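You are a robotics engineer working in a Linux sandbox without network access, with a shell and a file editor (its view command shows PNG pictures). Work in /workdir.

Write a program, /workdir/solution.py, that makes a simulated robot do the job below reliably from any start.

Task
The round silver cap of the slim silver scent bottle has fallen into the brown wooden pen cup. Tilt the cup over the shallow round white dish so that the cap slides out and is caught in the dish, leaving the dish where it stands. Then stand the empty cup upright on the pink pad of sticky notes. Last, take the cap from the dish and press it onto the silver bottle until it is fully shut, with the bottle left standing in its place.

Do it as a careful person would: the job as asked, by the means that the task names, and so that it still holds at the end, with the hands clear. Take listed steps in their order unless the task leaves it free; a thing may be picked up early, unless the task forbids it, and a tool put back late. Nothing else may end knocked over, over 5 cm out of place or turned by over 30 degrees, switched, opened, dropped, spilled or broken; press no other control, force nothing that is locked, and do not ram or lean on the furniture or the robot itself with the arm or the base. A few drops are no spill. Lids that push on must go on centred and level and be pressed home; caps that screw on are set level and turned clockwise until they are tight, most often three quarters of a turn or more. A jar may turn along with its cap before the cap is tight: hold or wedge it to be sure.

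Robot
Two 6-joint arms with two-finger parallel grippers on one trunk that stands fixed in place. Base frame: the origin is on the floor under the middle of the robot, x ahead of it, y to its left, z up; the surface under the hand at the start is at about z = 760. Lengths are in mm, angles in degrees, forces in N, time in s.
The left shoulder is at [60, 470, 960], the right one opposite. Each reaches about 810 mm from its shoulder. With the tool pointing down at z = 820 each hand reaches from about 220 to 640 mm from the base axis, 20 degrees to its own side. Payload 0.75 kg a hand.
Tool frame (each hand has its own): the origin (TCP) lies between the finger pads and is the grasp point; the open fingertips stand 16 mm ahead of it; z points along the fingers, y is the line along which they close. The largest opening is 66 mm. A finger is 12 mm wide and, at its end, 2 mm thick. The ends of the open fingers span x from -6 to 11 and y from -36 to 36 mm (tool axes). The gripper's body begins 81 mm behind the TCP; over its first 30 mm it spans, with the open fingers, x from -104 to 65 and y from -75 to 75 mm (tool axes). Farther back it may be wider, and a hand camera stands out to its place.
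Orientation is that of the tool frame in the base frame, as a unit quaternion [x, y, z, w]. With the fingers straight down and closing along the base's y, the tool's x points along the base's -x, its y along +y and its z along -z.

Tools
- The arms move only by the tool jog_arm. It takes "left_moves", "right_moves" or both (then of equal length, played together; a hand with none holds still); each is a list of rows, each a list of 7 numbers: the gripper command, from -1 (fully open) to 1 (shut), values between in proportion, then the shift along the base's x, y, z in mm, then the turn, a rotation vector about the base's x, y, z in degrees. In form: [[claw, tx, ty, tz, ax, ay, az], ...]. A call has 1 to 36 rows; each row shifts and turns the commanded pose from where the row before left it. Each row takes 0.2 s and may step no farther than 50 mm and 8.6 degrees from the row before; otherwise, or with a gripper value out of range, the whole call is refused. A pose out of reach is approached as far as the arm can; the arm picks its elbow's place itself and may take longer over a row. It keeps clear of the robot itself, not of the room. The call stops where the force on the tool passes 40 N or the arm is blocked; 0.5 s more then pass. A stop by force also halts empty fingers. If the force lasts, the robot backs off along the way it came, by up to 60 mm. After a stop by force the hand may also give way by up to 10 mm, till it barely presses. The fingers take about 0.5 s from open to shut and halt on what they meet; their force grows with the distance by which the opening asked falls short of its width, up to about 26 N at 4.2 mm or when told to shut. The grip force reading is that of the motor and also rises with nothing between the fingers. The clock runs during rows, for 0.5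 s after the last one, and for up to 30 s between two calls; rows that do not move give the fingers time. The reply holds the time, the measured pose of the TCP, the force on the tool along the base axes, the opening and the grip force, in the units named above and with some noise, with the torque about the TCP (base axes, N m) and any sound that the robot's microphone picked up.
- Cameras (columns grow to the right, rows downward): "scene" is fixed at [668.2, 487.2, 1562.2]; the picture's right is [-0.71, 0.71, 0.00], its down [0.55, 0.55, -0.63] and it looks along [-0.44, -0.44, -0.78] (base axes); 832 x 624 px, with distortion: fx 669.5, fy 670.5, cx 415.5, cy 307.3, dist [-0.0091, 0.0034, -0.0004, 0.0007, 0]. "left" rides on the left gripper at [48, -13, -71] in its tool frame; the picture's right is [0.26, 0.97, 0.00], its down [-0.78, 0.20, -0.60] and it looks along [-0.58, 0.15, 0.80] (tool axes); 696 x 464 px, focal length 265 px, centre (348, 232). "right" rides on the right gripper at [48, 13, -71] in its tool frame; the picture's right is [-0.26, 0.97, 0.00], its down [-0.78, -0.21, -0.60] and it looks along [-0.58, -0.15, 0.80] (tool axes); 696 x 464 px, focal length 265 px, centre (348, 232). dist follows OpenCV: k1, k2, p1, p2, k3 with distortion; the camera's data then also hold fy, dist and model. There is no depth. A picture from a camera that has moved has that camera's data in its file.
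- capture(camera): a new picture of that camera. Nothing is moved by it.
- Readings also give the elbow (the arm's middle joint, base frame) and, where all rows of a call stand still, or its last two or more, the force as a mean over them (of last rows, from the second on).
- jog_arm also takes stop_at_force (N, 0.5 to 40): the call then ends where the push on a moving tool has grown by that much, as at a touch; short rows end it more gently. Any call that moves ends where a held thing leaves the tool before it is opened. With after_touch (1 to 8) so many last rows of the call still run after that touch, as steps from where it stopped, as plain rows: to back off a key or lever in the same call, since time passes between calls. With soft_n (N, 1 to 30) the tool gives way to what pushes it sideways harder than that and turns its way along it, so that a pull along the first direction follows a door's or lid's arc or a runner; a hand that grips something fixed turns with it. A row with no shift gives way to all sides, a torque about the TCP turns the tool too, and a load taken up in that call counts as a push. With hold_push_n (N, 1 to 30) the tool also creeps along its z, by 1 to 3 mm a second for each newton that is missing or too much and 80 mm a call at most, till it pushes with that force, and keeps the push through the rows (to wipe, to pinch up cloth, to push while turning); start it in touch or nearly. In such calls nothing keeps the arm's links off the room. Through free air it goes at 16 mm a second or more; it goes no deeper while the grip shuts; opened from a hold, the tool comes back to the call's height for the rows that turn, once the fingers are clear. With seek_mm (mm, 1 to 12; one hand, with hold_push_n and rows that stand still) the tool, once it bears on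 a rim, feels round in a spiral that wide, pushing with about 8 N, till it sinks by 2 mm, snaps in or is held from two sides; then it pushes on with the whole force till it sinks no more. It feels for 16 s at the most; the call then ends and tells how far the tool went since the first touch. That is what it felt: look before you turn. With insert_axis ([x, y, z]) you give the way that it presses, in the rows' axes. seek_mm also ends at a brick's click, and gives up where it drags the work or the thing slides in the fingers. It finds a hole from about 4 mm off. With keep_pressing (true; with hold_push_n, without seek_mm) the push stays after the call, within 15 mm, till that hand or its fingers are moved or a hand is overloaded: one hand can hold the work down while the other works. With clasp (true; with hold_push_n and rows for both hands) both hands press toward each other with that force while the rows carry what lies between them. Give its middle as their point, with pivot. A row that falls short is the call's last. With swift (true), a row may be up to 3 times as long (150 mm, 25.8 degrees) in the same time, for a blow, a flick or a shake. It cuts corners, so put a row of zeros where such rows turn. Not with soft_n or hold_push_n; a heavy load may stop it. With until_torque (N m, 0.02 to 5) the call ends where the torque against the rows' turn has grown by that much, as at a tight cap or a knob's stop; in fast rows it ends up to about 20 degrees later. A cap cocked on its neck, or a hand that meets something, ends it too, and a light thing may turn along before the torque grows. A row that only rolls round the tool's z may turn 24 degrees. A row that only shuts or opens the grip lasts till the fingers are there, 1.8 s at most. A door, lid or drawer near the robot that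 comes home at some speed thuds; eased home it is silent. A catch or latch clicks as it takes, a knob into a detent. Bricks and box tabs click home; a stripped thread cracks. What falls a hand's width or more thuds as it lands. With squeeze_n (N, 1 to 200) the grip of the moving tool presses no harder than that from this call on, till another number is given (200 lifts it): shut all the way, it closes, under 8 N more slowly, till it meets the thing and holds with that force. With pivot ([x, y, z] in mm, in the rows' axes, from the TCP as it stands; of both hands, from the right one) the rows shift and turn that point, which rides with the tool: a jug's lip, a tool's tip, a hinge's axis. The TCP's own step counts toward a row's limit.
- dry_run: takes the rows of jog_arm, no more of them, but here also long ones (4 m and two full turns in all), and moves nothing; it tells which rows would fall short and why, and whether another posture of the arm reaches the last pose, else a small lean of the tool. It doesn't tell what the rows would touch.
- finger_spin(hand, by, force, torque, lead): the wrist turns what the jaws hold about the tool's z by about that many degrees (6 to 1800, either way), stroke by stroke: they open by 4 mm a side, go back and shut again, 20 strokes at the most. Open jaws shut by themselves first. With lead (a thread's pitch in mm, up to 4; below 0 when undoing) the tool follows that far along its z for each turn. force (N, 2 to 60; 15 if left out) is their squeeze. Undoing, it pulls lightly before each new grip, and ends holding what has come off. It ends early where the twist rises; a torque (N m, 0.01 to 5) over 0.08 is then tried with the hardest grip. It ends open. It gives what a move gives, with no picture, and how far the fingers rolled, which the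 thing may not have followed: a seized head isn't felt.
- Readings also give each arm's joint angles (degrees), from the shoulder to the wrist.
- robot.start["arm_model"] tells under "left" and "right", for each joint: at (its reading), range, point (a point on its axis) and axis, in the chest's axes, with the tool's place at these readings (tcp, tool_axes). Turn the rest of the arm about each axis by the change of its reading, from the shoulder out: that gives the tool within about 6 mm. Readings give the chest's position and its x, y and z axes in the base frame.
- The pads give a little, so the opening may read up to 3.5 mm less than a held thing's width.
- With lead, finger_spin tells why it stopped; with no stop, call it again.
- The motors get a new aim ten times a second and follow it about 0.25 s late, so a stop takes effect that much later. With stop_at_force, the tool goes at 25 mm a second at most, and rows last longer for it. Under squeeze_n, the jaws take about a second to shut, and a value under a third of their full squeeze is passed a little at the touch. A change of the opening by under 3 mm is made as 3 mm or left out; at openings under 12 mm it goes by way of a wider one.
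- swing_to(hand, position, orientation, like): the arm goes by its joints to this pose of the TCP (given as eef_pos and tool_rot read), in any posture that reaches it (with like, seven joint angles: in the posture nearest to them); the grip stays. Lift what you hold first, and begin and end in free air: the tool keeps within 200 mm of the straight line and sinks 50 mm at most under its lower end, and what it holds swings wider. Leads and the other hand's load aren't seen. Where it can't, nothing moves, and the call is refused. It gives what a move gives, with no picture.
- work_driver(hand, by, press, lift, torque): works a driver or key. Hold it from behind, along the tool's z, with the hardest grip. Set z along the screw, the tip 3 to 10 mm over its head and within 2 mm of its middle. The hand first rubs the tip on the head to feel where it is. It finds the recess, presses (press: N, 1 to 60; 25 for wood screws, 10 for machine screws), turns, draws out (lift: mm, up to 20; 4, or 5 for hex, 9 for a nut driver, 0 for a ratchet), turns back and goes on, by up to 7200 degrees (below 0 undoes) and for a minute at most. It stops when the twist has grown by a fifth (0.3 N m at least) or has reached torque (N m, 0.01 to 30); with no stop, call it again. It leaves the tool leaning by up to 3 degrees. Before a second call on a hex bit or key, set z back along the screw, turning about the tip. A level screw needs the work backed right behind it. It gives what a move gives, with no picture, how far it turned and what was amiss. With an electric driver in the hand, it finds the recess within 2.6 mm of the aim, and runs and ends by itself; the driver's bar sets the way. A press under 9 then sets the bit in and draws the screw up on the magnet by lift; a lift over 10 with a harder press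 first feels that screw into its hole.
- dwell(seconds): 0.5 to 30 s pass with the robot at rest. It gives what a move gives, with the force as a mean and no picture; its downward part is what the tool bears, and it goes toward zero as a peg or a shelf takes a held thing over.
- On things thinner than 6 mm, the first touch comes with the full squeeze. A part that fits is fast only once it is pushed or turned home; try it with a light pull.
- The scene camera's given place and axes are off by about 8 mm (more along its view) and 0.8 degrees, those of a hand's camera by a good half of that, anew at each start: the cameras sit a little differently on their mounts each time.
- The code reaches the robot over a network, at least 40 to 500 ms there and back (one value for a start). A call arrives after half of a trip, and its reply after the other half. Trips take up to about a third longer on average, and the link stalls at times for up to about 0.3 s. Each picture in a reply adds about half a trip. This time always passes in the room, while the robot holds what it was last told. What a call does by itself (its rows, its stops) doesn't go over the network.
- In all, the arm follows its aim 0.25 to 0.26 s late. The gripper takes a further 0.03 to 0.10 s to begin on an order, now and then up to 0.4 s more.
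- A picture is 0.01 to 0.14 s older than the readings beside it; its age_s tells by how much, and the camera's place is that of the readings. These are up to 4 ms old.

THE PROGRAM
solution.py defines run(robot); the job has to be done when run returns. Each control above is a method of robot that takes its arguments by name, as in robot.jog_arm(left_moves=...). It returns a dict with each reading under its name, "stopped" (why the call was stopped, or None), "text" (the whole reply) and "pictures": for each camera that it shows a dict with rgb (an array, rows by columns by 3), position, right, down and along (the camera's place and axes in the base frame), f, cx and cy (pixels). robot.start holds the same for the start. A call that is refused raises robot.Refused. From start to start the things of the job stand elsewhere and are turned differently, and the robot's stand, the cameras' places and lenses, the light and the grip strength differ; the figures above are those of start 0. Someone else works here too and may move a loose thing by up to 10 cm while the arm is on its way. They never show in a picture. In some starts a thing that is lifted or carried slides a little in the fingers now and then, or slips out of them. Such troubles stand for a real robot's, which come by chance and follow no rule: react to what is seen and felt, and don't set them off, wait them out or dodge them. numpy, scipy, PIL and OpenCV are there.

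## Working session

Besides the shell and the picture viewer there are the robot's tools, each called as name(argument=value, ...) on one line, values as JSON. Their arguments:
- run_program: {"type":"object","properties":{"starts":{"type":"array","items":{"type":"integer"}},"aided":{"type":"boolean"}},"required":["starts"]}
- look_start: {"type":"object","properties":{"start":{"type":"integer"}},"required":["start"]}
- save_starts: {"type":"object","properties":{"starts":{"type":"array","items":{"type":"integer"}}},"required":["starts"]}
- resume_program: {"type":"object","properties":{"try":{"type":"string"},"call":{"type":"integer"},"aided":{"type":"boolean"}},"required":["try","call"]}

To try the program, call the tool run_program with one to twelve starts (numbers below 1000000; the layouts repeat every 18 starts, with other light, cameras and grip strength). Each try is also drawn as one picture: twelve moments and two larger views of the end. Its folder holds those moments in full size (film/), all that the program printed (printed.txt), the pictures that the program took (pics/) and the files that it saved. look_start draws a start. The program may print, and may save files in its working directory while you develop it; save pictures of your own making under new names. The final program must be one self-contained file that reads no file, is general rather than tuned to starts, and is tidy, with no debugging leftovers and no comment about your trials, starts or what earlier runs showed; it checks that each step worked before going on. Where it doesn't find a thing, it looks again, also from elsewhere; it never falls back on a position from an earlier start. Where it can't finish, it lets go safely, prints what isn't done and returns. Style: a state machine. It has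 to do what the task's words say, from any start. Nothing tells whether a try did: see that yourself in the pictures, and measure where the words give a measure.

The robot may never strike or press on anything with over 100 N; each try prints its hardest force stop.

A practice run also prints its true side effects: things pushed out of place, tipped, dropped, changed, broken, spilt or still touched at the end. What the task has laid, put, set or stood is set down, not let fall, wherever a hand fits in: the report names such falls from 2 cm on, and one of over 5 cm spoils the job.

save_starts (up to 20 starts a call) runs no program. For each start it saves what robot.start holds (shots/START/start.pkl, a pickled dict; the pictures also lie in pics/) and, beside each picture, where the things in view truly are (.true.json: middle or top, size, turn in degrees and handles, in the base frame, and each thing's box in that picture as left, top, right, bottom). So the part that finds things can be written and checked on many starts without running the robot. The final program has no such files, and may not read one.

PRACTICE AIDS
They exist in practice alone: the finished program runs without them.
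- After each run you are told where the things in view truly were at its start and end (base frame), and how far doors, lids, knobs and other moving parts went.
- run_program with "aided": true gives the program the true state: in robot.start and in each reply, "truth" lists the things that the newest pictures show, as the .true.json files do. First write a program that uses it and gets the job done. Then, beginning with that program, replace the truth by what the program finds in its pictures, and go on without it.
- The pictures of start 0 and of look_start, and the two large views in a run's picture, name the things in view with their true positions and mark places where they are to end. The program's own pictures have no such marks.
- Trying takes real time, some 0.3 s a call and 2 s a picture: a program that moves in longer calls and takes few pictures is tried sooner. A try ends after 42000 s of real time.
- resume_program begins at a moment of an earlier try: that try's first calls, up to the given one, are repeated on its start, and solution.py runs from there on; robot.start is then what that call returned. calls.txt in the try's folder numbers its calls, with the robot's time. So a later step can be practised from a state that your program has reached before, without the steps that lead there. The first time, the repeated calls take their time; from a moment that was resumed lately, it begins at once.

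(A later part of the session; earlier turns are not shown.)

```bash
cd /workdir; cat src/d_arm.py src/e_room.py
```

```text
# ---------------------------------------------------------------- the arms

class Setback(Exception):
    """A step did not go as planned."""


def block(xs, ys, zs, spacing=20.0):
    lines = [np.linspace(a, b, 1 + math.ceil(abs(b - a) / spacing)) for a, b in (xs, ys, zs)]
    return np.array(list(itertools.product(*lines)))


def straight(start, end, pace=15.0):
    """Poses along a straight move, without the first; pace is the mm from one to the next."""
    shift, spin = difference(start, end)
    count = max(1, math.ceil(max(size(shift), 4 * size(spin)) / pace))
    return [pose(start[:3, 3] + shift * k / count, turn(spin * k / count) @ start[:3, :3])
            for k in range(1, count + 1)]


def blend(start, end, pace=2.5):
    """Postures along an even move of all joints, without the first."""
    count = max(1, math.ceil(np.abs((end - start) * [1, 1, 1, 0.4, 0.6, 0.4]).max() / pace))
    return [start + (end - start) * k / count for k in range(1, count + 1)]


class Chain:
    """An arm's geometry. A posture is: waist, shoulder, elbow, forearm roll, wrist, tool roll."""
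    UPPER, FOREARM, HAND, CROOK = 305.94, 300.0, 200.0, 11.31
    LOW = np.array([-170, -99, CROOK + 14, -168, -100, -168])
    HIGH = np.array([170, 65, 170, 168, 120, 168])

    def __init__(self, name):
        self.name, self.sign = name, -1 if name == "left" else 1
        self.shoulder = np.array([60.0, -470.0 * self.sign, 960.0])
        self.blocks = [block((-31, 31), (-68, 68), (-105, -72)), block((-104, -50), (-23, 23), (-125, -88), 12),
                       block((42, 65), (4 * self.sign, 26 * self.sign), (-90, -68)),
                       block((-25, 25), (-35, 35), (-225, -125), 25)]
        self.body = np.vstack(self.blocks)

    def links(self, posture):
        """The elbow, the wrist and the tool's pose."""
        waist = about_z(self.sign * posture[0])
        forearm = waist @ about_y(posture[1] + posture[2])
        elbow = self.shoulder + waist @ about_y(posture[1] + self.CROOK)[:, 2] * self.UPPER
        wrist = elbow + forearm[:, 2] * self.FOREARM
        axes = forearm @ about_z(self.sign * posture[3]) @ about_y(posture[4]) @ about_z(self.sign * posture[5])
        return elbow, wrist, pose(wrist + axes[:, 2] * self.HAND, axes)

    def forward(self, posture):
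        return self.links(posture)[2]

    def postures(self, frame, spare=0.0):
        """The postures that reach a pose with at least spare degrees left to every limit."""
        reach = frame[:3, 3] - frame[:3, 2] * self.HAND - self.shoulder
        cosine = (reach @ reach - self.UPPER ** 2 - self.FOREARM ** 2) / (2 * self.UPPER * self.FOREARM)
        if abs(cosine) > 1:
            return []
        bend = math.acos(cosine)
        upper = math.degrees(math.atan2(math.hypot(reach[0], reach[1]), reach[2])
                             - math.atan2(self.FOREARM * math.sin(bend), self.UPPER + self.FOREARM * cosine))
        waist, bend = heading_of(reach), math.degrees(bend)
        hand = (about_z(waist) @ about_y(upper + bend)).T @ frame[:3, :3]
        wrist = math.degrees(math.acos(min(1.0, max(-1.0, hand[2, 2]))))
        roll, spin = heading_of(hand[:, 2]), heading_of((-hand[2, 0], hand[2, 1]))
        found = [np.array([self.sign * waist, upper - self.CROOK, bend + self.CROOK, self.sign * wrap(roll + flip),
                           wrist * side, self.sign * wrap(spin + flip)]) for flip, side in ((0, 1), (180, -1))]
        return [posture for posture in found if self.leeway(posture) >= spare]

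    def leeway(self, posture):
        return min((posture - self.LOW).min(), (self.HIGH - posture).min())

    def posture(self, frame, near, spare=0.0):
        return min(self.postures(frame, spare), key=lambda found: np.abs(found - near).sum(), default=None)

    def trace(self, frames, start, spare=0.0):
        """The postures along a run of poses, or None where the arm cannot follow it smoothly."""
        path = [start]
        for frame in frames:
            posture = self.posture(frame, path[-1], spare)
            if posture is None or np.abs(posture - path[-1]).max() > 50:
                return None
            path.append(posture)
        return path[1:]

    def balls(self, posture):
        """Balls that cover the forearm and the hand, with some room to spare."""
        elbow, wrist, tool = self.links(posture)
        hand = [((0, 0, -10), 50), ((0, 40, -80), 70), ((0, -40, -80), 70), ((-70, 0, -105), 60),
                ((50, 13 * self.sign, -80), 50), ((0, 0, -150), 70)]
        return [(carry(tool, place), radius) for place, radius in hand] + [(p, 70) for p in np.linspace(wrist, elbow, 5)]

    def radial(self, point):
        return heading_of(point - self.shoulder)


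class Arm(Chain):
    """Moves an arm. Friction leaves each joint a dead band, so the commands lead the motion."""
    DEAD_BAND = np.array([0.2, 2.2, 0.6, 0.2, 0.4, 0.2])
    STRAIGHT_WRIST = 8.0

    def __init__(self, rig, name):
        super().__init__(name)
        self.rig, self.claw, self.lead = rig, -1.0, np.zeros(6)
        self.mount, self.load = np.eye(4), None

    def reading(self, name):
        return self.rig.readings[f"{self.name}_{name}"]

    @property
    def tool(self):
        return pose(self.reading("eef_pos"), Rotation.from_quat(self.reading("tool_rot")).as_matrix())

    @property
    def held(self):
        return self.tool @ self.load.frame

    @property
    def opening(self):
        return self.reading("gripper_width")

    @property
    def joints(self):
        coarse = np.delete(np.array(self.reading("joint angles"), float), 2)
        fine = self.posture(self.tool, coarse, -30)
        return coarse if fine is None or np.abs(fine - coarse).max() > 4 else fine

    def parts(self):
        """Sets of points whose hulls cover the arm and what it holds."""
        elbow, wrist, tool = self.links(self.joints)
        cube = block(*[(-40, 40)] * 3, 80)
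        limbs = [np.vstack([cube + a, cube + b]) for a, b in ((self.shoulder, elbow), (elbow, wrist))]
        hand = [*self.blocks, *Fingers(self.opening).wedges, *([self.load.points] if self.load else [])]
        return limbs + [carry(tool, points) for points in hand]

    def send(self, rows, **options):
        rows = [[float(value) for value in (self.claw, *row)] for row in rows]
        return self.rig.call("jog_arm", **{self.name + "_moves": rows}, **options)

    def drive(self, path, **options):
        """Runs through postures that lie close together. Gives the reason if it was stopped."""
        here = self.joints
        frames = [self.forward(here + self.lead)]
        for before, after in zip([here, *path], path):
            self.lead = np.clip(self.lead + 8 * (after - before), -self.DEAD_BAND / 2, self.DEAD_BAND / 2)
            frames += straight(frames[-1], self.forward(after + self.lead), 30)
        rows = [np.concatenate(difference(a, b)) for a, b in zip(frames, frames[1:])]
        for first in range(0, len(rows), 36):
            stopped = self.send(rows[first:first + 36], **options)
            if stopped:
                return stopped
        return None

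    def swing(self, posture):
        frame, lead = self.forward(posture), np.sign(posture - self.joints) * self.DEAD_BAND / 2
        stopped = self.rig.call("swing_to", hand=self.name, position=frame[:3, 3].tolist(),
                                orientation=Rotation.from_matrix(frame[:3, :3]).as_quat().tolist(),
                                like=np.insert(posture, 2, 0).tolist())
        self.lead = lead
        return stopped

    def run(self, path):
        """Follows a path of postures, and swings by the joints where the wrist is nearly straight."""
        bent = [self.is_bent(before, after) for before, after in zip([self.joints, *path], path)]
        first = 0
        while first < len(path):
            end = next((k for k in range(first, len(path)) if bent[k] != bent[first]), len(path))
            if bent[first]:
                stopped = self.drive(path[first:end])
            else:
                end, stopped = self.swing_along(path, first, min(end, first + 10))
            if stopped:
                raise Setback(f"the {self.name} arm was stopped ({stopped})")
            if size(self.tool[:3, 3] - self.forward(path[end - 1])[:3, 3]) > 45:
                raise Setback(f"the {self.name} arm fell short of its aim")
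            first = end

    def swing_along(self, path, first, end):
        """Swings to the posture before end, or to one near it if that is refused."""
        for other in (end, end + 2, end + 4, end - 2, end + 7):
            if first < other <= len(path):
                with contextlib.suppress(Setback):
                    return other, self.swing(path[other - 1])
        return end, self.drive(path[first:end])

    def is_bent(self, before, after):
        return before[4] * after[4] > 0 and min(abs(before[4]), abs(after[4])) > self.STRAIGHT_WRIST

    def line(self, frame, pace=15.0):
        path = self.trace(straight(self.tool, frame, pace), self.joints, -4)
        if path is None:
            raise Setback(f"the {self.name} arm cannot make a straight move")
        return path

    def move(self, frame, pace=15.0, within=None):
        """Goes straight to a pose; with within, it then corrects until it is that near."""
        stopped = self.drive(self.line(frame, pace))
        if stopped:
            raise Setback(f"the {self.name} arm was stopped ({stopped})")
        if within:
            self.settle(frame, within)

    def settle(self, frame, within):
        for _ in range(8):
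            shift, spin = difference(self.tool, frame)
            if size(shift) < within and size(spin) < 1.2 + within / 2:
                return
            self.nudge(0.85 * shift, 0.85 * spin)

    def nudge(self, shift, spin, reluctance=None, **options):
        """A small step that puts place before turn, and spares the sticky shoulder if it can."""
        here, lead = self.joints, self.lead
        start, weights = self.forward(here), np.array([1, 1, 1, 0.7, 0.7, 0.7])
        slopes = np.array([np.concatenate(difference(start, self.forward(here + step))) * 100 * weights
                           for step in np.eye(6) / 100]).T
        for damping in (reluctance or 0.05, 1e4):
            step = np.linalg.solve(slopes.T @ slopes + np.diag([0.05, damping, 0.05, 0.05, 0.05, 0.05]),
                                   slopes.T @ (np.r_[shift, spin] * weights))
            if abs(step[1]) > 0.3:
                break
        if self.drive([here + step], **options):
            raise Setback(f"the {self.name} arm was stopped in a small step")
        lost = step + self.lead - lead - (self.joints - here)
        self.lead = np.clip(lead + lost, -self.DEAD_BAND / 2, self.DEAD_BAND / 2)

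    def creep(self, shift):
        """A small shift of the command as it stands, with no lead."""
        if self.send([np.r_[shift, 0, 0, 0]]):
            raise Setback(f"the {self.name} arm was stopped in a small step")

    def grip(self, opening, **options):
        self.claw = 1 - opening / 33
        self.send([np.zeros(6)] * 3, **options)

    def look(self):
        view = View(self.rig.picture(self.name))
        tool = self.tool
        view.camera = tool @ self.mount @ inverse(tool) @ view.camera
        for wedge in Fingers(self.opening).wedges:
            view.hide(carry(tool, wedge))
        return view

    def calibrate(self):
        """Finds how the camera sits on its mount from where it shows the fingers."""
        view, tool, fingers = View(self.rig.picture(self.name)), self.tool, Fingers(self.opening)
        seeds = [shifted(tool, depth * unit(tool[:3, 3] - view.eye)) for depth in range(-9, 10, 3)]
        fits = [refine([view], fingers, seed, Prior(tool, 5, 0.5)) for seed in sweep(view, fingers, seeds, 35, 3)]
        best = max(fits, key=lambda fit: view.agreement(fingers, fit)[0])
        self.mount = inverse(best) @ tool
        note("mount", view.agreement(fingers, best)[0], self.mount[:3, 3])


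class Rig:
    """The robot and its latest readings."""

    def __init__(self, robot):
        self.robot, self.readings, self.sounds = robot, robot.start, []
        self.arms = [Arm(self, "left"), Arm(self, "right")]

    def other(self, arm):
        return self.arms[arm is self.arms[0]]

    def call(self, control, **arguments):
        try:
            self.readings = getattr(self.robot, control)(**arguments)
        except self.robot.Refused as refusal:
            raise Setback(f"{control} was refused ({refusal})") from refusal
        self.sounds += re.findall(r"heard: *(.*)", self.readings["text"])
        return self.readings["stopped"]

    def heard(self, sound):
        return any(sound in each for each in self.sounds)

    def picture(self, camera):
        return self.robot.capture(camera=camera)["pictures"][camera]


# ---------------------------------------------------------------- keeping clear

def finger_corners(opening):
    """Points on both fingers in the tool's frame, and the room that each of them needs."""
    depths = np.array([16, 8, 0, -8, -16, -27, -38, -50, -70])
    sides = np.interp(depths, [-70, -25, 16], [-28, -17, -3]), np.interp(depths, [-70, -15, 16], [28, 14.5, 8.5])
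    faces = np.interp(depths, [-70, -25, -10], [6, 4, 0]), np.interp(depths, [-50, -15, 16], [30, 15.5, 2.5])
    points = np.vstack([np.c_[x, sign * (opening / 2 + y), depths] for x in sides for y in faces for sign in (1, -1)])
    return points, np.interp(points[:, 2], [-50, -15, 16], [8, 4, 1])


class Load:
    """A held thing, its pose in the tool's frame, and how well that fitted the last picture."""

    def __init__(self, shape, frame, fit=math.inf):
        self.shape, self.frame, self.fit = shape, frame, fit
        rings = np.linspace(0, shape.height, 2 + int(shape.height / 20))
        radii = np.interp(rings, shape.profile[:, 1], shape.profile[:, 0])
        self.points = carry(frame, np.vstack([shape.hull] + [ring_points(r, z, 12)[0] for r, z in zip(radii, rings)]))


class Room:
    """What a hand has to keep clear of: the table, the robot's own deck, the things of the job,
    the unknown clutter that may stand behind them, and balls that cover the other arm."""
    DECK_EDGE, DECK_TOP = 195.0, 835.0
    LOW_CLUTTER, TALL_CLUTTER = 12.0, 130.0

    def __init__(self, things, balls=()):
        self.balls = balls
        self.things = {shape: inverse(frame) for shape, frame in things.items()}
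        self.back = max([400, *(frame[0, 3] for frame in things.values())]) + 90

    def distances(self, points, skip=()):
        x, z = points[..., 0], points[..., 2]
        found = np.minimum(z - TABLE, np.maximum(x - self.DECK_EDGE, z - self.DECK_TOP))
        found = np.minimum(found, np.maximum(self.back - x, z - TABLE - self.TALL_CLUTTER))
        for shape, into in self.things.items():
            if shape not in skip:
                found = np.minimum(found, shape.distance(carry(into, points)))
        for middle, radius in self.balls:
            found = np.minimum(found, np.linalg.norm(points - middle, axis=-1) - radius)
        return found

    def clearance(self, arm, path, opening=66.0, load=None, touching=()):
        """The least room to spare along a path; fingers and load may meet the things in touching."""
        links = [arm.links(posture) for posture in path]
        tools = np.array([tool for _, _, tool in links])
        forearm = np.array([np.linspace(wrist, elbow, 8) for elbow, wrist, _ in links])

        def placed(points):
            return points @ tools[:, :3, :3].transpose(0, 2, 1) + tools[:, None, :3, 3]

        body = placed(arm.body)
        fingers, needs = finger_corners(opening)
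        spare = [self.distances(body) - 8, body[..., 2] - TABLE - self.LOW_CLUTTER, self.distances(forearm) - 45,
                 self.distances(placed(fingers), touching) - needs]
        if load:
            spare.append(self.distances(placed(load.points), touching))
        return min(float(gaps.min()) for gaps in spare)


def raised(arm, posture, lift):
    """A posture with the tool higher up, drawn in towards the shoulder as far as need be."""
    frame = arm.forward(posture)
    inward = unit((arm.shoulder - arm.links(posture)[1]) * [1, 1, 0])
    for draw in (0, 20, 50):
        found = arm.posture(shifted(frame, UP * lift + inward * draw), posture)
        if found is not None:
            return found
    return posture - [0, lift / 8, 0, 0, 0, 0]


def route(arm, room, start, goal, opening=66.0, load=None, steepest=180.0):
    """A path through free air, over whatever is in the way, or None."""
    ends = min(room.clearance(arm, [posture], opening, load) for posture in (start, goal))
    best, best_merit = None, -math.inf
    for first, last in ((0, 0), (40, 0), (0, 40), (40, 40), (100, 0), (0, 100), (100, 40), (40, 100), (100, 100),
                        (170, 100), (100, 170), (170, 170)):
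        corners = [start, *[raised(arm, p, lift) for p, lift in ((start, first), (goal, last)) if lift], goal]
        path = [posture for a, b in zip(corners, corners[1:]) for posture in blend(a, b)]
        if load and max(angle_between((arm.forward(p) @ load.frame)[:3, 2], UP) for p in path) > steepest:
            continue
        spare = room.clearance(arm, path, opening, load)
        midway = room.clearance(arm, path[3:-3], opening, load) if len(path) > 6 else math.inf
        merit = min(spare - ends, 0) * (ends < 25) + min(midway, 30) - 0.15 * len(path)
        if spare > min(ends - 2, 6) and merit > best_merit:
            best, best_merit = path, merit
            if midway >= 30 and spare > min(ends - 2, 20):
                break
    return best
```

```bash
cd /workdir; cat src/f_plans.py
```

```text
# ---------------------------------------------------------------- plans

POURING_TILTS = (50, 70, 90, 100, 110, 120, 130, 138, 146, 153)
CAP_HOLDS = {0: 4, 12: 1, 25: 0, 40: 1, 55: 5}
HOOKING_LEAN, SLANT = 17.0, 0.4


class Move:
    """A straight approach that an arm can make: its first posture, its poses and its merit."""

    def __init__(self, arm, path, spare):
        self.arm, self.path, self.spare = arm, path, spare
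        self.start, self.end = arm.forward(path[0]), arm.forward(path[-1])
        leeway = min(arm.leeway(posture) for posture in path)
        wrist = min(abs(posture[4]) for posture in path)
        twist = abs(path[-1][3]) + abs(path[-1][5])
        self.merit = min(spare, 8) + 0.3 * min(leeway, 30) + 0.5 * min(wrist, 25) - 0.01 * twist


def feasible(arm, room, frames, opening, load=None, touching=(), least=0.0):
    """The better way for an arm to run through the poses with room to spare, or None."""
    if not arm.postures(frames[-1], 8):
        return None
    moves = []
    for start in arm.postures(frames[0], 6):
        path = arm.trace(frames[1:], start, 6)
        if path is not None and min(abs(posture[4]) for posture in [start, *path]) > arm.STRAIGHT_WRIST + 2:
            spare = moves[0].spare if moves else room.clearance(arm, [start, *path], opening, load, touching)
            if spare < least:
                return None
            moves.append(Move(arm, [start, *path], spare))
    return best_of(moves)


def best_of(plans):
    return max((plan for plan in plans if plan), key=lambda plan: plan.merit, default=None)


def cup_approach(grasp, axis=UP):
    inward = unit(grasp[:3, 2] - axis * (grasp[:3, 2] @ axis))
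    return [shifted(grasp, axis * rise - inward * back) for back, rise in ((75, 14), (50, 6), (25, 2), (0, 0))]


def cup_grasps(arm, room, cup):
    """Grasps from the side, low down where the cup is slim, with the fingers on two of its corners."""
    for side, skew, (pitch, height) in itertools.product(range(6), (0, -5, 5), ((36, 30), (33, 34), (40, 32))):
        axes = aim(60 * side + skew, pitch)
        grasp = cup @ pose(UP * height - axes @ [3, 0, 4], axes)
        if grasp[2, 2] > -0.5:
            continue
        move = feasible(arm, room, cup_approach(grasp, cup[:3, 2]), 66, touching=[CUP])
        if move and arm.trace([shifted(grasp, UP * 20)], move.path[-1], 6):
            move.merit -= 0.5 * abs(skew) + 0.2 * abs(pitch - 35)
            yield move


def stood(load, foot, heading, lean):
    """The tool's pose, of the given heading, at which the held cup stands on a foot, leaning away from the hand."""
    axes = align(load.frame[:3, 2], foot[:3, 2])
    axes = turn(foot[:3, 2] * wrap(heading - heading_of(axes[:, 2]))) @ axes
    axes = turn(about_z(heading)[:, 1] * lean) @ axes
    return pose(foot[:3, 3] + UP * 0.3 * abs(lean) - axes @ load.frame[:3, 3], axes)


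def pad_top(pad):
    return shifted(pad, pad[:3, 2] * PAD.height)


def cup_stand(arm, room, load, foot):
    """How to set the held cup down and draw the hand away. If it has turned in the fingers so far
    that the hand would meet the table, it is set down with a small lean, from which it rights itself."""
    for lean in (0, 5, 10, 15):
        moves = []
        for heading in arm.radial(foot[:3, 3]) + np.arange(-75, 76, 15):
            down = stood(load, foot, heading, lean)
            frames = [shifted(down, UP * rise) for rise in (30, 15, 1)]
            move = feasible(arm, room, frames, 54, load, touching=[PAD], least=-1.0)
            away = move and arm.trace(cup_approach(down)[::-1], move.path[-1], 6)
            if away and room.clearance(arm, away) > -2 and min(abs(step[4]) for step in away) > arm.STRAIGHT_WRIST:
                move.heading, move.lean = heading, lean
                moves.append(move)
        if moves:
            return best_of(moves)
    return None


def tipped(load, heading, pitch, side, tilt):
    """The tool's axes at which the held cup leans by tilt, rolled over to the given side."""
    axis = load.frame[:3, 2]
    lowest = min(pitch, 178 - tilt - math.degrees(math.asin(-axis[2])))
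    down = math.radians(lowest)
    cosine = (math.cos(math.radians(tilt)) + axis[2] * math.sin(down)) / (math.hypot(*axis[:2]) * math.cos(down))
    return aim(heading, lowest, side * math.degrees(math.acos(np.clip(cosine, -1, 1))) - heading_of(-axis))


def cup_pour(arm, room, load, dish):
    """A roll of the cup through POURING_TILTS, with its lip low over the dish and aimed at its middle."""
    mouth = carry(load.frame, UP * CUP.height)
    moves = []
    radial = arm.radial(dish[:3, 3])
    for heading, pitch, side in itertools.product(radial + np.arange(-60, 61, 15), (0, 11, 22), (1, -1)):
        frames, heights = [], []
        for tilt in POURING_TILTS:
            axes = tipped(load, heading, pitch, side, tilt)
            axis = axes @ load.frame[:3, 2]
            lip = axes @ mouth + unit(axis * axis[2] - UP) * 25
            height = np.interp(tilt, [50, 90, 110], [150, 65, 42])
            frame = pose(dish[:3, 3] - unit(axis * [1, 1, 0]) * 28 + UP * height - lip, axes)
            points = carry(frame, np.vstack([arm.body, load.points]))
            for _ in range(3):
                rise = max(0.0, 12 - room.distances(points, [BOTTLE]).min())
                frame, points, height = shifted(frame, UP * rise), points + UP * rise, height + rise
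            frames.append(frame)
            heights.append(height)
        move = feasible(arm, room, frames, 54, load, least=-1.0)
        if move:
            move.merit -= 0.3 * heights[-5] + heights[-2]
            moves.append(move)
    return best_of(moves)


def overlook(arm, room, place):
    """A pose from which the hand's camera looks down on a place, past the fingers."""
    moves = []
    for swing, pitch in itertools.product((0, -25, 25), (85, 72, 58, 45)):
        axes = aim(arm.radial(place) + swing, pitch)
        move = feasible(arm, room, [pose(place + UP * 20 - axes @ [-32, 0, 70], axes)], 66, least=5)
        if move:
            move.merit += 0.15 * pitch
            moves.append(move)
    return best_of(moves)


def lookout(arm, room, place):
    """A pose, higher than any of the things, from which the hand's camera sees the table round a place."""
    radial = arm.radial(place)
    frames = (pose(place + about_z(radial) @ [-back, 0, 200], aim(radial, 80)) for back in (170, 220, 270))
    return next(filter(None, (feasible(arm, room, [frame], 66, least=5) for frame in frames)), None)


def cap_hold(heading, pitch, roll, depth=8.0):
    """The tool's pose in the frame of the cap that it holds."""
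    axes = aim(heading, pitch, roll)
    return pose(UP * 24 - axes @ [3, 0, depth], axes)


def cap_approach(grasp):
    return [shifted(grasp, -grasp[:3, 2] * back) for back in (60, 35, 18, 8, 0)]


def cap_grasps(arm, room, cap, pitch, roll, least=-0.5):
    """Grasps from which the upright cap would be held at this pitch and roll of the tool."""
    for heading in range(0, 360, 10):
        if (cap @ cap_hold(heading, pitch, roll))[2, 2] > -0.55:
            continue
        for opening, depth, cost in ((42, 8, 0), (35, 8, 2), (35, 11, 5)):
            grasp = cap @ cap_hold(heading, pitch, roll, depth)
            move = feasible(arm, room, cap_approach(grasp), opening, least=least)
            if move:
                move.opening = opening
                move.merit -= cost + 12 * abs(grasp[2, 1])
                yield move
                break


def on_bottle(load, bottle, heading, height, lean=0.0):
    """The tool's pose, of the given heading, at which the held cap's foot is at a height over the bottle's neck
    and the cap leans away from the hand. A leaning cap comes down aslant, so that its rim hooks over the neck."""
    axes = align(load.frame[:3, 2], bottle[:3, 2])
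    axes = turn(bottle[:3, 2] * wrap(heading - heading_of(axes[:, 1]) + 90)) @ axes
    ahead, left, _ = about_z(heading).T
    axes = turn(left * lean) @ axes
    foot = carry(bottle, UP * (NECK + height)) + (ahead + 0.25 * left) * SLANT * height * lean / HOOKING_LEAN
    return pose(foot - axes @ load.frame[:3, 3], axes)


def cap_descent(arm, load, bottle, heading):
    """Poses from beside the bottle, where the camera sees it past the cap, to over its nozzle."""
    over = on_bottle(load, bottle, heading, 26, HOOKING_LEAN)
    beside = pose(carry(bottle, UP * 95) - over[:3, :3] @ [15, 30 * arm.sign, 85], over[:3, :3])
    nearer = shifted(over, (beside - over)[:3, 3] * [0.45, 0.45, 0])
    return [beside, nearer, over]


def cap_fitting(arm, room, load, bottle):
    """How to hook the held cap over the bottle's neck, level it and draw the hand away."""
    if load.frame[0, 2] > -0.35 or load.frame[2, 2] > 0.25:
        return None
    moves = []
    for heading in arm.radial(bottle[:3, 3]) + np.arange(0, 360, 12):
        frames = cap_descent(arm, load, bottle, heading)
        frames += [on_bottle(load, bottle, heading, -8, lean) for lean in (HOOKING_LEAN, 8, 0)]
        move = feasible(arm, room, frames, 40, touching=[BOTTLE], least=3)
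        away = move and arm.trace(cap_approach(move.end)[::-1], move.path[-1], 4)
        if away and room.clearance(arm, away, touching=[BOTTLE]) > 0:
            move.heading = heading
            moves.append(move)
    return best_of(moves)


def cap_plan(arm, room, cap, bottle):
    """The best grasp of the cap from which it can be put on the bottle."""
    plans = []
    for pitch, cost in CAP_HOLDS.items():
        grasp = best_of(cap_grasps(arm, room, cap, pitch, 0))
        fitting = grasp and cap_fitting(arm, room, Load(CAP, inverse(grasp.end) @ cap), bottle)
        if fitting:
            grasp.merit += fitting.merit - cost
            plans.append(grasp)
    return best_of(plans)


def laid(load, dish, heading, dip):
    """The steepest pose of the tool at which the held cap lies in the middle of the dish, along a heading."""
    axis = aim(heading, dip)[:, 2]
    axes = max((turn(axis * spin) @ align(load.frame[:3, 2], axis) for spin in range(0, 360, 4)),
               key=lambda axes: -axes[2, 2]) @ load.frame[:3, :3]
    return resting(pose(dish[:3, 3] - axes @ CAP.middle, axes), dish) @ inverse(load.frame)


def cap_laying(arm, room, load, dish):
    """How to lay the held cap down in the dish with its top away from the arm, which is the handiest way."""
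    moves = []
    for swing, dip in itertools.product(range(-120, 121, 30), (0, 15, 30, -15, -30)):
        heading = arm.radial(dish[:3, 3]) + swing
        down = laid(load, dish, heading, dip)
        move = feasible(arm, room, [shifted(down, UP * rise) for rise in (45, 20, 1)], 36, least=-0.5)
        if move and arm.trace(cap_approach(down)[::-1], move.path[-1], 4):
            move.heading, move.dip = heading, dip
            move.merit -= 0.1 * abs(swing) + 0.2 * abs(dip)
            moves.append(move)
    return best_of(moves)


def cap_turning(arm, room, cap, dish, least):
    """The best grasp of a cap that lies awkwardly, from which it can be laid down better."""
    plans = []
    for pitch, roll in itertools.product((0, 25, -25, 50, -45, -60), (0, 180)):
        grasp = best_of(cap_grasps(arm, room, cap, pitch, roll, least))
        laying = grasp and cap_laying(arm, room, Load(CAP, inverse(grasp.end) @ cap), dish)
        if laying:
            grasp.merit += laying.merit
            plans.append(grasp)
    return best_of(plans)


def watch_post(arm, room, bottle, across):
    """A pose from which the free hand's camera sees the bottle, looking across the given heading."""
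    moves = []
    for swing, pitch, distance in itertools.product(range(-45, 46, 15), (40, 48, 56), (165, 195, 235)):
        axes = aim(arm.radial(bottle[:3, 3]) + swing, pitch)
        sight = axes @ unit(np.array([-0.5, -0.15 * arm.sign, 0.85]))
        frame = pose(carry(bottle, UP * NECK) - sight * distance - axes @ [48, 13 * arm.sign, -71], axes)
        apart = abs(wrap(heading_of(sight) - across))
        move = 50 < apart < 135 and feasible(arm, room, [frame], 66, least=5)
        if move:
            move.merit -= 0.2 * distance + 0.2 * abs(apart - 95) + 0.5 * pitch
            moves.append(move)
    return best_of(moves)


def over_cap(bottle, axes, height):
    """The tool's pose at which the shut fingertips are at a height over the middle of the cap on the bottle."""
    return pose(carry(bottle, UP * (CAPPED.height + height)) - axes @ [4.5, 0, 16], axes)


def cap_press(arm, room, bottle):
    """How to come down on the cap with the shut fingertips, as steeply as the arm can."""
    moves = []
    for pitch in (86, 78, 70, 62, 54):
        axes = aim(arm.radial(bottle[:3, 3]), pitch)
        frames = [over_cap(bottle, axes, height) for height in (40, 20, 0, -30)]
        move = feasible(arm, room, frames, 0, touching=[CAPPED], least=3)
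        if move:
            move.merit += 0.3 * pitch
            moves.append(move)
    return best_of(moves)
```

```bash
cd /workdir; cat src/g_find.py src/h_table.py src/i_gauge.py; cat dev/h.py dev/spy.py dev/mont.py
```

```text
# ---------------------------------------------------------------- finding things

GOOD_FIT = {CUP: 0.6, DISH: 0.62, PAD: 0.5, BOTTLE: 0.5, CAP: 0.5, CAPPED: 0.42}
NAMES = {CUP: "cup", DISH: "dish", PAD: "pad", BOTTLE: "bottle", CAP: "cap", CAPPED: "bottle"}
CAP_GLITTER = 0.66


class Sighting:
    """A pose fitted to a picture, how well it fits, and how much of the outline was in sight."""

    def __init__(self, view, shape, frame):
        self.frame = frame
        self.fit, self.share = view.agreement(shape, frame)
        self.merit = self.fit * math.sqrt(self.share)


def standing(frame):
    """The same place and turn, upright on the table."""
    axes = align(frame[:3, 2], UP) @ frame[:3, :3]
    return pose((*frame[:2, 3], TABLE), axes)


def colour_fits(view, shape, frame):
    """Whether the thing has its own colour, judged against the table round about."""
    inner = view.region(carry(frame, shape.middle + (shape.hull - shape.middle) * 0.75)) * view.free
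    if not inner.any():
        return False
    red, green, blue = (np.median(view.image[inner > 0], 0) + 2) / view.white
    if shape is CUP:
        return red > 1.3 * green and green < 0.55
    if shape is PAD:
        return red > 1.14 * green and blue > 1.05 * green and green > 0.2
    return 0.88 < red / green < 1.2 and 0.88 < blue / green < 1.05 and green > (0.55 if shape is DISH else 0.3)


def turns_of(shape, step=15):
    return [about_z(angle) for angle in range(0, 360 // shape.sides, step)] if isinstance(shape, Prism) else [np.eye(3)]


def search(view, shape, near=None, middle_height=None, turns=None):
    """Sightings of a thing anywhere on the near part of the table, or round a place; best first."""
    level = TABLE + (middle_height or shape.middle[2])
    spacing = 56 if view.fixed else 36
    rows, columns = view.free.shape
    seeds = []
    for pixel in itertools.product(range(spacing // 2, columns, spacing), range(spacing // 2, rows, spacing)):
        place = view.at_height(np.array(pixel), level)
        margin = spacing * min(size(place - view.eye), 1200 if view.fixed else 400) / view.focal[0]
        if on_work_area(place, margin) and (near is None or size(place[:2] - near[:2]) < 140 + margin):
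            seeds += [pose(place - axes @ shape.middle, axes) for axes in turns or turns_of(shape)]
    found = []
    for seed in sweep(view, shape, seeds, spacing // 2 + 3, 200, 1.0):
        middle = carry(seed, shape.middle)
        seed = shifted(seed, view.at_height(view.pixels(middle), level) - middle)
        known = any(size(seed[:2, 3] - sighting.frame[:2, 3]) < 12 for sighting in found)
        if not known and on_work_area(seed[:3, 3]) and colour_fits(view, shape, seed):
            prior = Prior(seed, [12, 12, 3], 0.7) if view.fixed and not turns else Prior(seed, [15, 15, 8], 2.5)
            found.append(Sighting(view, shape, refine([view], shape, seed, prior, (4, 3, 2, 1.5))))
            if len(found) == 12:
                break
    return sorted(found, key=lambda sighting: -sighting.merit)


def on_work_area(place, margin=0.0):
    return 215 - margin < place[0] < 740 + margin and -400 - margin < place[1] < 700 + margin


def track(view, shape, guess, place, tilt, keep=4, pivot=None):
    """The best sighting near a guess that may be off by about place mm and tilt degrees."""
    prior = Prior(guess, place, tilt, pivot)
    middle = prior.centre(shape, guess)
    distance = size(middle - view.eye)
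    reach = int(np.clip(2 * place * view.focal[0] / distance, 6, 90))
    depths = np.linspace(-1.5 * place, 1.5 * place, 1 + 2 * int(1.5 * place / (0.03 * distance) + 0.5))
    seeds = [shifted(guess, unit(middle - view.eye) * (depth - depths.mean())) for depth in depths]
    if tilt > 4:
        leans = [view.camera[:3, :3] @ lean for lean in 1.2 * tilt * np.vstack([np.eye(3), -np.eye(3)])]
        seeds += [turned(seed, turn(lean), middle) for seed in seeds for lean in leans]
    sightings = [Sighting(view, shape, refine([view], shape, seed, prior))
                 for seed in [guess, *sweep(view, shape, seeds, reach, keep)]]
    return max(sightings, key=lambda sighting: sighting.merit - 0.01 * size(prior.misfit(shape, sighting.frame)) ** 2)


def follow_load(arm, view):
    """Measures anew how the held thing sits in the fingers, between which it may have slid and turned."""
    shape, tool, guess = arm.load.shape, arm.tool, arm.held
    if arm.opening < shape.radius:
        raise Setback(f"the {NAMES[shape]} has slipped out of the fingers")
    seen = track(view, shape, guess, 2, 3)
    if seen.fit < arm.load.fit - 0.06:
        pinch = carry(tool, [3, 0, 6])
        seeds = [shifted(turned(guess, turn(tool[:3, 1] * angle), pinch), unit(pinch - view.eye) * depth)
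                 for angle in range(-42, 43, 7) for depth in range(-12, 13, 4)]
        others = [Sighting(view, shape, refine([view], shape, seed, Prior(seed, 4, 4)))
                  for seed in sweep(view, shape, seeds, 55, 10)]
        best = max(others, key=lambda other: other.merit - 0.02 * abs(carry(inverse(tool) @ other.frame, UP * 25)[1]))
        seen = best if best.merit > seen.merit + 0.03 else seen
    note("load", seen, difference(arm.load.frame, inverse(tool) @ seen.frame), arm.opening)
    if seen.fit < GOOD_FIT[shape] - 0.1:
        raise Setback(f"the {NAMES[shape]} is not seen in the hand")
    arm.load = Load(shape, inverse(tool) @ seen.frame, seen.fit)


def resting(frame, dish):
    """The cap raised or lowered until it touches the dish, or the table that the dish stands on."""
    points = carry(inverse(dish) @ frame, CAP.hull)
    radii = np.hypot(points[:, 0], points[:, 1])
    return shifted(frame, UP * (np.where(radii < DISH.radius, DISH.surface(radii), 0) - points[:, 2]).max())


def reversed_cap(frame):
    return turned(frame, turn(frame[:3, 0] * 180), carry(frame, CAP.middle))


def glitter_spot(view, dish, near, within):
    """The place round near where most of a cap-sized patch glitters, and that share of the patch."""
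    level = dish[2, 3] + 21
    steps = np.arange(-within, within + 1, 2.0)
    places = np.array([(near[0] + x, near[1] + y, level) for x in steps for y in steps if math.hypot(x, y) <= within])
    places = places[view.depths(places) > 40]
    places = places[view.shows(view.pixels(places))]
    if not len(places):
        return near, 0.0
    scale = view.focal[0] / view.depths(places).mean()
    columns, rows = view.pixels(places).round().astype(int).T
    core, wide = (cv2.GaussianBlur(view.glitter * view.free, (0, 0), width * scale)[rows, columns] for width in (5, 10))
    best = np.argmax(core + wide)
    return places[best], float(core[best])


def cap_cover(view, frame):
    """The glitter that the cap's silhouette takes in, less the smooth ground; near 1 at best."""
    rings = carry(frame, CAP.hull).reshape(len(CAP.profile), -1, 3)
    inside = np.max([view.region(np.vstack(pair)) for pair in zip(rings, rings[1:])], 0) * view.free > 0
    return float((2 * view.glitter[inside] - 1).sum() * (view.depths(rings[3]).mean() / view.focal[0]) ** 2 / 760)


def search_cap(view, dish, spot):
    """Sightings of the cap at a spot, however it lies; best first."""
    lies = [aim(0, -90), aim(0, 90)] + [aim(heading, pitch) for pitch in (0, 25, -25) for heading in range(0, 360, 15)]
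    reach = int(9 * view.focal[0] / view.depths(spot))

    def lowered(frame):
        middle = carry(frame, CAP.middle)
        return shifted(frame, view.at_height(view.pixels(middle), carry(resting(frame, dish), CAP.middle)[2]) - middle)

    seeds = sweep(view, CAP, [lowered(pose(spot - axes @ CAP.middle, axes)) for axes in lies], reach, 150, 1.2)
    seeds = sorted(seeds, key=lambda seed: -view.agreement(CAP, seed)[0] - cap_cover(view, seed))[:12]
    found = []
    for seed in [*seeds, *map(reversed_cap, seeds[:6])]:
        seed = lowered(seed)
        sighting = Sighting(view, CAP, refine([view], CAP, seed, Prior(seed, [6, 6, 3], 12)))
        sighting.merit += cap_cover(view, sighting.frame)
        found.append(sighting)
    return sorted(found, key=lambda sighting: -sighting.merit)


# ---------------------------------------------------------------- what stands where

class Layout:
    """The places of the things that are not in a hand. The scene camera sees them all with much
    the same error, which is learnt whenever a hand camera measures one of them from close by."""
    CUP_LYING = [aim(heading, -5.7) for heading in range(0, 360, 15)]

    def __init__(self, rig):
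        self.rig = rig
        self.places = {}
        self.error = np.zeros(3)

    def __getitem__(self, shape):
        if shape not in self.places:
            raise Setback(f"the {NAMES[shape]} has not been found")
        return self.places[shape]

    def room(self, arm):
        other = self.rig.other(arm)
        return Room(self.places, other.balls(other.joints))

    def measured(self, shape, frame):
        """Takes in a close measurement of a thing that has not moved."""
        shift = (frame[:3, 3] - self.places[shape][:3, 3]) * [1, 1, 0]
        self.error += shift
        self.places = {each: shifted(place, shift) for each, place in self.places.items()}

    def scene(self):
        """A picture of the scene camera with the arms, and what they hold, masked out."""
        view = View(self.rig.picture("scene"))
        view.camera = shifted(view.camera, self.error)
        for arm in self.rig.arms:
            for part in arm.parts():
                view.hide(part, 8)
        return view

    def find(self, view, shape, near=None):
        """Looks for a thing and notes its place. Gives whether it was found beyond doubt."""
        sightings = search(view, shape, near)
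        note("find", NAMES[shape], *sightings[:2])
        if sightings and sightings[0].merit > GOOD_FIT[shape]:
            self.places[shape] = standing(sightings[0].frame)
            return True
        if shape is CUP:
            sightings = search(view, CUP, near, 29.0, self.CUP_LYING)
            if sightings and sightings[0].merit > GOOD_FIT[CUP] - 0.1:
                self.places[CUP] = sightings[0].frame
                return True
        return False

    def recheck(self, view):
        """Follows things that were moved, and gives them."""
        moved = []
        for shape, before in list(self.places.items()):
            if view.agreement(shape, before)[1] < 0.5:
                continue
            seen = track(view, shape, before, 5, 0.7, keep=2)
            if seen.fit > GOOD_FIT[shape] - 0.1 and size(seen.frame[:2, 3] - before[:2, 3]) < 14:
                continue
            if self.find(view, shape, before[:3, 3]) and size(self.places[shape][:2, 3] - before[:2, 3]) > 10:
                moved.append(shape)
        note("moved", [NAMES[shape] for shape in moved])
        return moved

    def strays(self, view, before):
        """Places that glitter now and did not before, away from the known things; likeliest first."""
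        for shape, frame in self.places.items():
            view.hide(carry(frame, shape.hull), 3)
        gain = cv2.GaussianBlur((view.glitter - before.glitter) * view.free * before.free, (0, 0), 5)
        places = []
        while len(places) < 3:
            _, height, _, spot = cv2.minMaxLoc(gain)
            if height < 0.35:
                break
            cv2.circle(gain, spot, 30, 0.0, -1)
            place = view.at_height(np.array(spot), TABLE + 13)
            if on_work_area(place):
                places.append(place)
                note("stray", place, height)
        return places


# ---------------------------------------------------------------- the cap over the bottle

class Gauge:
    """Keeps track of the bottle as the hand that holds the cap has to aim at it. That hand's camera
    measures well across its line of sight; the other hand's camera, once posted, supplies the depth."""

    def __init__(self, holder, bottle, heading):
        self.holder, self.bottle, self.heading = holder, bottle, heading
        self.watcher = self.watched = None

    @property
    def foot(self):
        """Where the cap's foot is from the top of the bottle's neck."""
        return self.holder.held[:3, 3] - carry(self.bottle, UP * NECK)

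    def target(self, height, lean=HOOKING_LEAN):
        return on_bottle(self.holder.load, self.bottle, self.heading, height, lean)

    def post(self, watcher):
        seen = track(watcher.look(), BOTTLE, self.bottle, 16, 2.5, keep=8)
        note("post", seen)
        if seen.fit > GOOD_FIT[BOTTLE]:
            self.watcher, self.watched = watcher, seen.frame

    def measure(self, doubt):
        """Measures the cap and the bottle in one picture, so that the camera's error drops out."""
        view = self.holder.look()
        follow_load(self.holder, view)
        view.hide(carry(self.holder.held, CAP.hull), 2)
        seen = track(view, BOTTLE, self.bottle, doubt, 1 + doubt / 10, keep=8, pivot=UP * NECK)
        if seen.fit < GOOD_FIT[BOTTLE] - 0.05 or seen.share < 0.15:
            note("bottle", seen)
            raise Setback("the bottle is not where it was")
        self.bottle = seen.frame
        note("bottle", seen, self.foot)
        if self.watcher:
            self.cross_check(unit((self.bottle[:3, 3] - view.eye) * [1, 1, 0]))

    def across(self):
        """The motion that takes what the holder sees to what the watcher sees."""
        rotation = align(self.bottle[:3, 2], self.watched[:3, 2])
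        return pose(carry(self.watched, UP * NECK), rotation) @ pose(-carry(self.bottle, UP * NECK))

    def cross_check(self, depth):
        view = self.watcher.look()
        fingers = [carry(self.across() @ self.holder.tool, wedge) for wedge in Fingers(self.holder.opening).wedges]
        view.hide(min(fingers, key=lambda wedge: view.depths(wedge[0])), 2)
        cap = track(view, CAP, self.across() @ self.holder.held, 2.5, 2, pivot=np.zeros(3))
        view.hide(carry(cap.frame, CAP.hull), 2)
        bottle = track(view, BOTTLE, self.watched, 2, 1, pivot=UP * NECK)
        if cap.fit > 0.3 and bottle.fit > GOOD_FIT[BOTTLE]:
            self.watched = bottle.frame
            sideways = unit(np.cross(bottle.frame[:3, 3] - view.eye, UP))
            error = ((self.across() @ self.holder.held) - cap.frame)[:3, 3] @ sideways / (depth @ sideways)
            self.bottle = shifted(self.bottle, depth * np.clip(error, -4, 4))
            note("cross", cap, bottle, error, self.foot)
"""Harness: runs the Job with logging; truth is only printed, never used."""
import sys; sys.path.insert(0,'/workdir/dev')
from lib import *
import traceback
N=dict(cup='wooden pen cup',dish='trinket dish',pad='sticky notes',bottle='silver scent bottle',cap='silver bottle cap')
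SHOW=dict(cup='cup',load='*',pad='pad cup',stood='cup pad',moved='cup dish pad bottle cap',cap='cap',dish='dish',tilt='cup cap dish',glitter='cap dish',bottle='rel',cross='rel',hooked='rel',capped='rel',push='rel',lift='rel')
def fmt(w):
    if isinstance(w,S.Sighting): return f'<{w.fit:.2f}/{w.share:.2f} {w.frame[:3,3].round(1)} h{heading_of(w.frame[:3,2]):.0f} t{angle_between(w.frame[:3,2],UP):.0f}>'
    if isinstance(w,S.Move): return f"{w.arm.name} {w.path[-1].round()} spare {w.spare:.0f} pitch {90-angle_between(w.end[:3,2],-UP):.0f} "+' '.join(f'{k}={getattr(w,k):.0f}' for k in('heading','lean','dip','opening') if hasattr(w,k))
    if isinstance(w,tuple): return ' '.join(map(fmt,w))
    if isinstance(w,(float,np.floating)): return f'{w:.2f}'
    if isinstance(w,np.ndarray): return str(w.round(1))
    return str(w)
def start(robot,Job=None,first=None,peek=True):
    so=sys.stdout; dbg=open('dbg.txt','w',buffering=1); spy=Spy(robot); job=(Job or S.Job)(spy); trail=[]; aided='truth' in robot.start; k=[0]
    def tell(keys):
        T=spy.truth; out=[]
        for key in keys.split():
            if key=='*': key=S.NAMES[job.arm.load.shape]
            if key=='rel' and N['cap'] in T and N['bottle'] in T: c,b=T[N['cap']],T[N['bottle']]; out.append(f"{np.array(c['centre'])-b['centre']+[0,0,40]} t{c['tilt']} b{b['tilt']}")
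            elif N.get(key) in T: out.append(f"{key} {T[N[key]]['centre']} t{T[N[key]].get('tilt')}")
        return ' '.join(out)
    def note(what,*w):
        if what=='state': spy.tag=w[0]; print('--',w[0],spy.calls,job.rig.readings['time'],file=dbg); return
        if what=='trail': trail.append('%.1f,%.1f,%.1f(%.0f)'%(*w[0],w[1],w[2])); return
        if what=='hooked': print('   ',*trail[-12:],file=dbg); trail.clear()
        if aided and peek:
            if what=='tilt' and w[0] in(90,130,153): job.rig.picture('scene')
            elif what=='tilt': return
            if what in('push','lift'):
                k[0]+=1
                if k[0]%4==0: job.arm.look()
        print(spy.calls,what,*map(fmt,w),'|',tell(SHOW.get(what,'')),file=dbg)
    class Tee:
        def write(s,t):
            dbg.write(t)
            if 'Done' in t or t.startswith(('Setback','Giving','Not')): so.write(t+' ')
        def flush(s): pass
    S.note=note; sys.stdout=Tee()
    if first: job.begin=types.MethodType(first,job)
    try: job.run()
    except Exception: traceback.print_exc(file=dbg); print(traceback.format_exc()[-300:],file=so)
    finally: sys.stdout=so
def run(robot): start(robot)
"""Wraps the robot so that every call and picture is logged (development only)."""
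import pickle,numpy as np,cv2,os
class Spy:
    def __init__(s,robot):
        s._r=robot; s.start=robot.start; s.Refused=robot.Refused; s.truth={}; s.tag=''; s.last=robot.start; s.n=0; s.calls=0; s.f=open('log.pks','wb'); s.note(robot.start)
        if 'left_eef_pos' in s.start:
            for c,p in s.start.get('pictures',{}).items(): s.dump(c,p,s.start)
    def note(s,r):
        for t in r.get('truth') or []: s.truth[t['name']]=t
    def dump(s,c,p,r):
        q=dict(p); q['rgb']=cv2.imencode('.png',np.asarray(p['rgb']),[cv2.IMWRITE_PNG_COMPRESSION,1])[1]
        pickle.dump(dict(tag=s.tag,cam=c,pic=q,truth=r.get('truth'),call=s.calls,read={k:v for k,v in s.last.items() if k not in('pictures','truth','text')}),s.f); s.f.flush(); s.n+=1
    def __getattr__(s,name):
        def f(**kw):
            try: r=getattr(s._r,name)(**kw)
            except s.Refused as e:
                print('   [REFUSED',name,e,np.round(kw.get('like',0),1),']'); raise
            s.note(r); s.calls+=1
            if name=='capture': s.dump(kw['camera'],r['pictures'][kw['camera']],r)
            elif 'left_eef_pos' in r:
                s.last=r
                snd=[l for l in r['text'].split('\n') if any(w in l.lower() for w in('sound','heard','click','thud','microph'))]
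                if snd or r['stopped']: print('   [call',s.calls,r['stopped'],snd,']')
            return r
        return f
def read_log(path):
    out=[]
    with open(path,'rb') as f:
        while True:
            try: l=pickle.load(f)
            except Exception: break
            l['pic']['rgb']=cv2.imdecode(l['pic']['rgb'],1); out.append(l)
    return out
from lib import *
def grid(ims,cols,w=660):
    out=[]
    for im in ims:
        s=min(w/im.shape[1],w*2/3/im.shape[0]); t=cv2.resize(im,None,fx=s,fy=s,interpolation=cv2.INTER_AREA if s<1 else cv2.INTER_CUBIC)
        c=np.zeros((int(w*2/3)+1,w+1,3),np.uint8); c[:t.shape[0],:t.shape[1]]=t; out.append(c)
    while len(out)%cols: out.append(np.zeros_like(out[0]))
    return np.vstack([np.hstack(out[i:i+cols]) for i in range(0,len(out),cols)])
if __name__=='__main__':
    # usage: mont.py cols RUN[_start]:python-filter ...   (filter on i, tag, cam, n)
    cols=int(sys.argv[1]); ims=[]
    for a in sys.argv[2:]:
        r,e=a.split(':',1); L=load(r)
        for i,l in enumerate(L):
            if eval(e,dict(i=i,tag=l['tag'],cam=l['cam'],n=len(L))):
                im=np.ascontiguousarray(l['pic']['rgb'][:,:,::-1]); cv2.putText(im,f"{r} {i} {l['tag']}",(5,22),0,0.8,(0,255,0),2); ims.append(im)
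    cv2.imwrite('/workdir/tmp/m.png',grid(ims,cols,min(696,1800//cols)))
```

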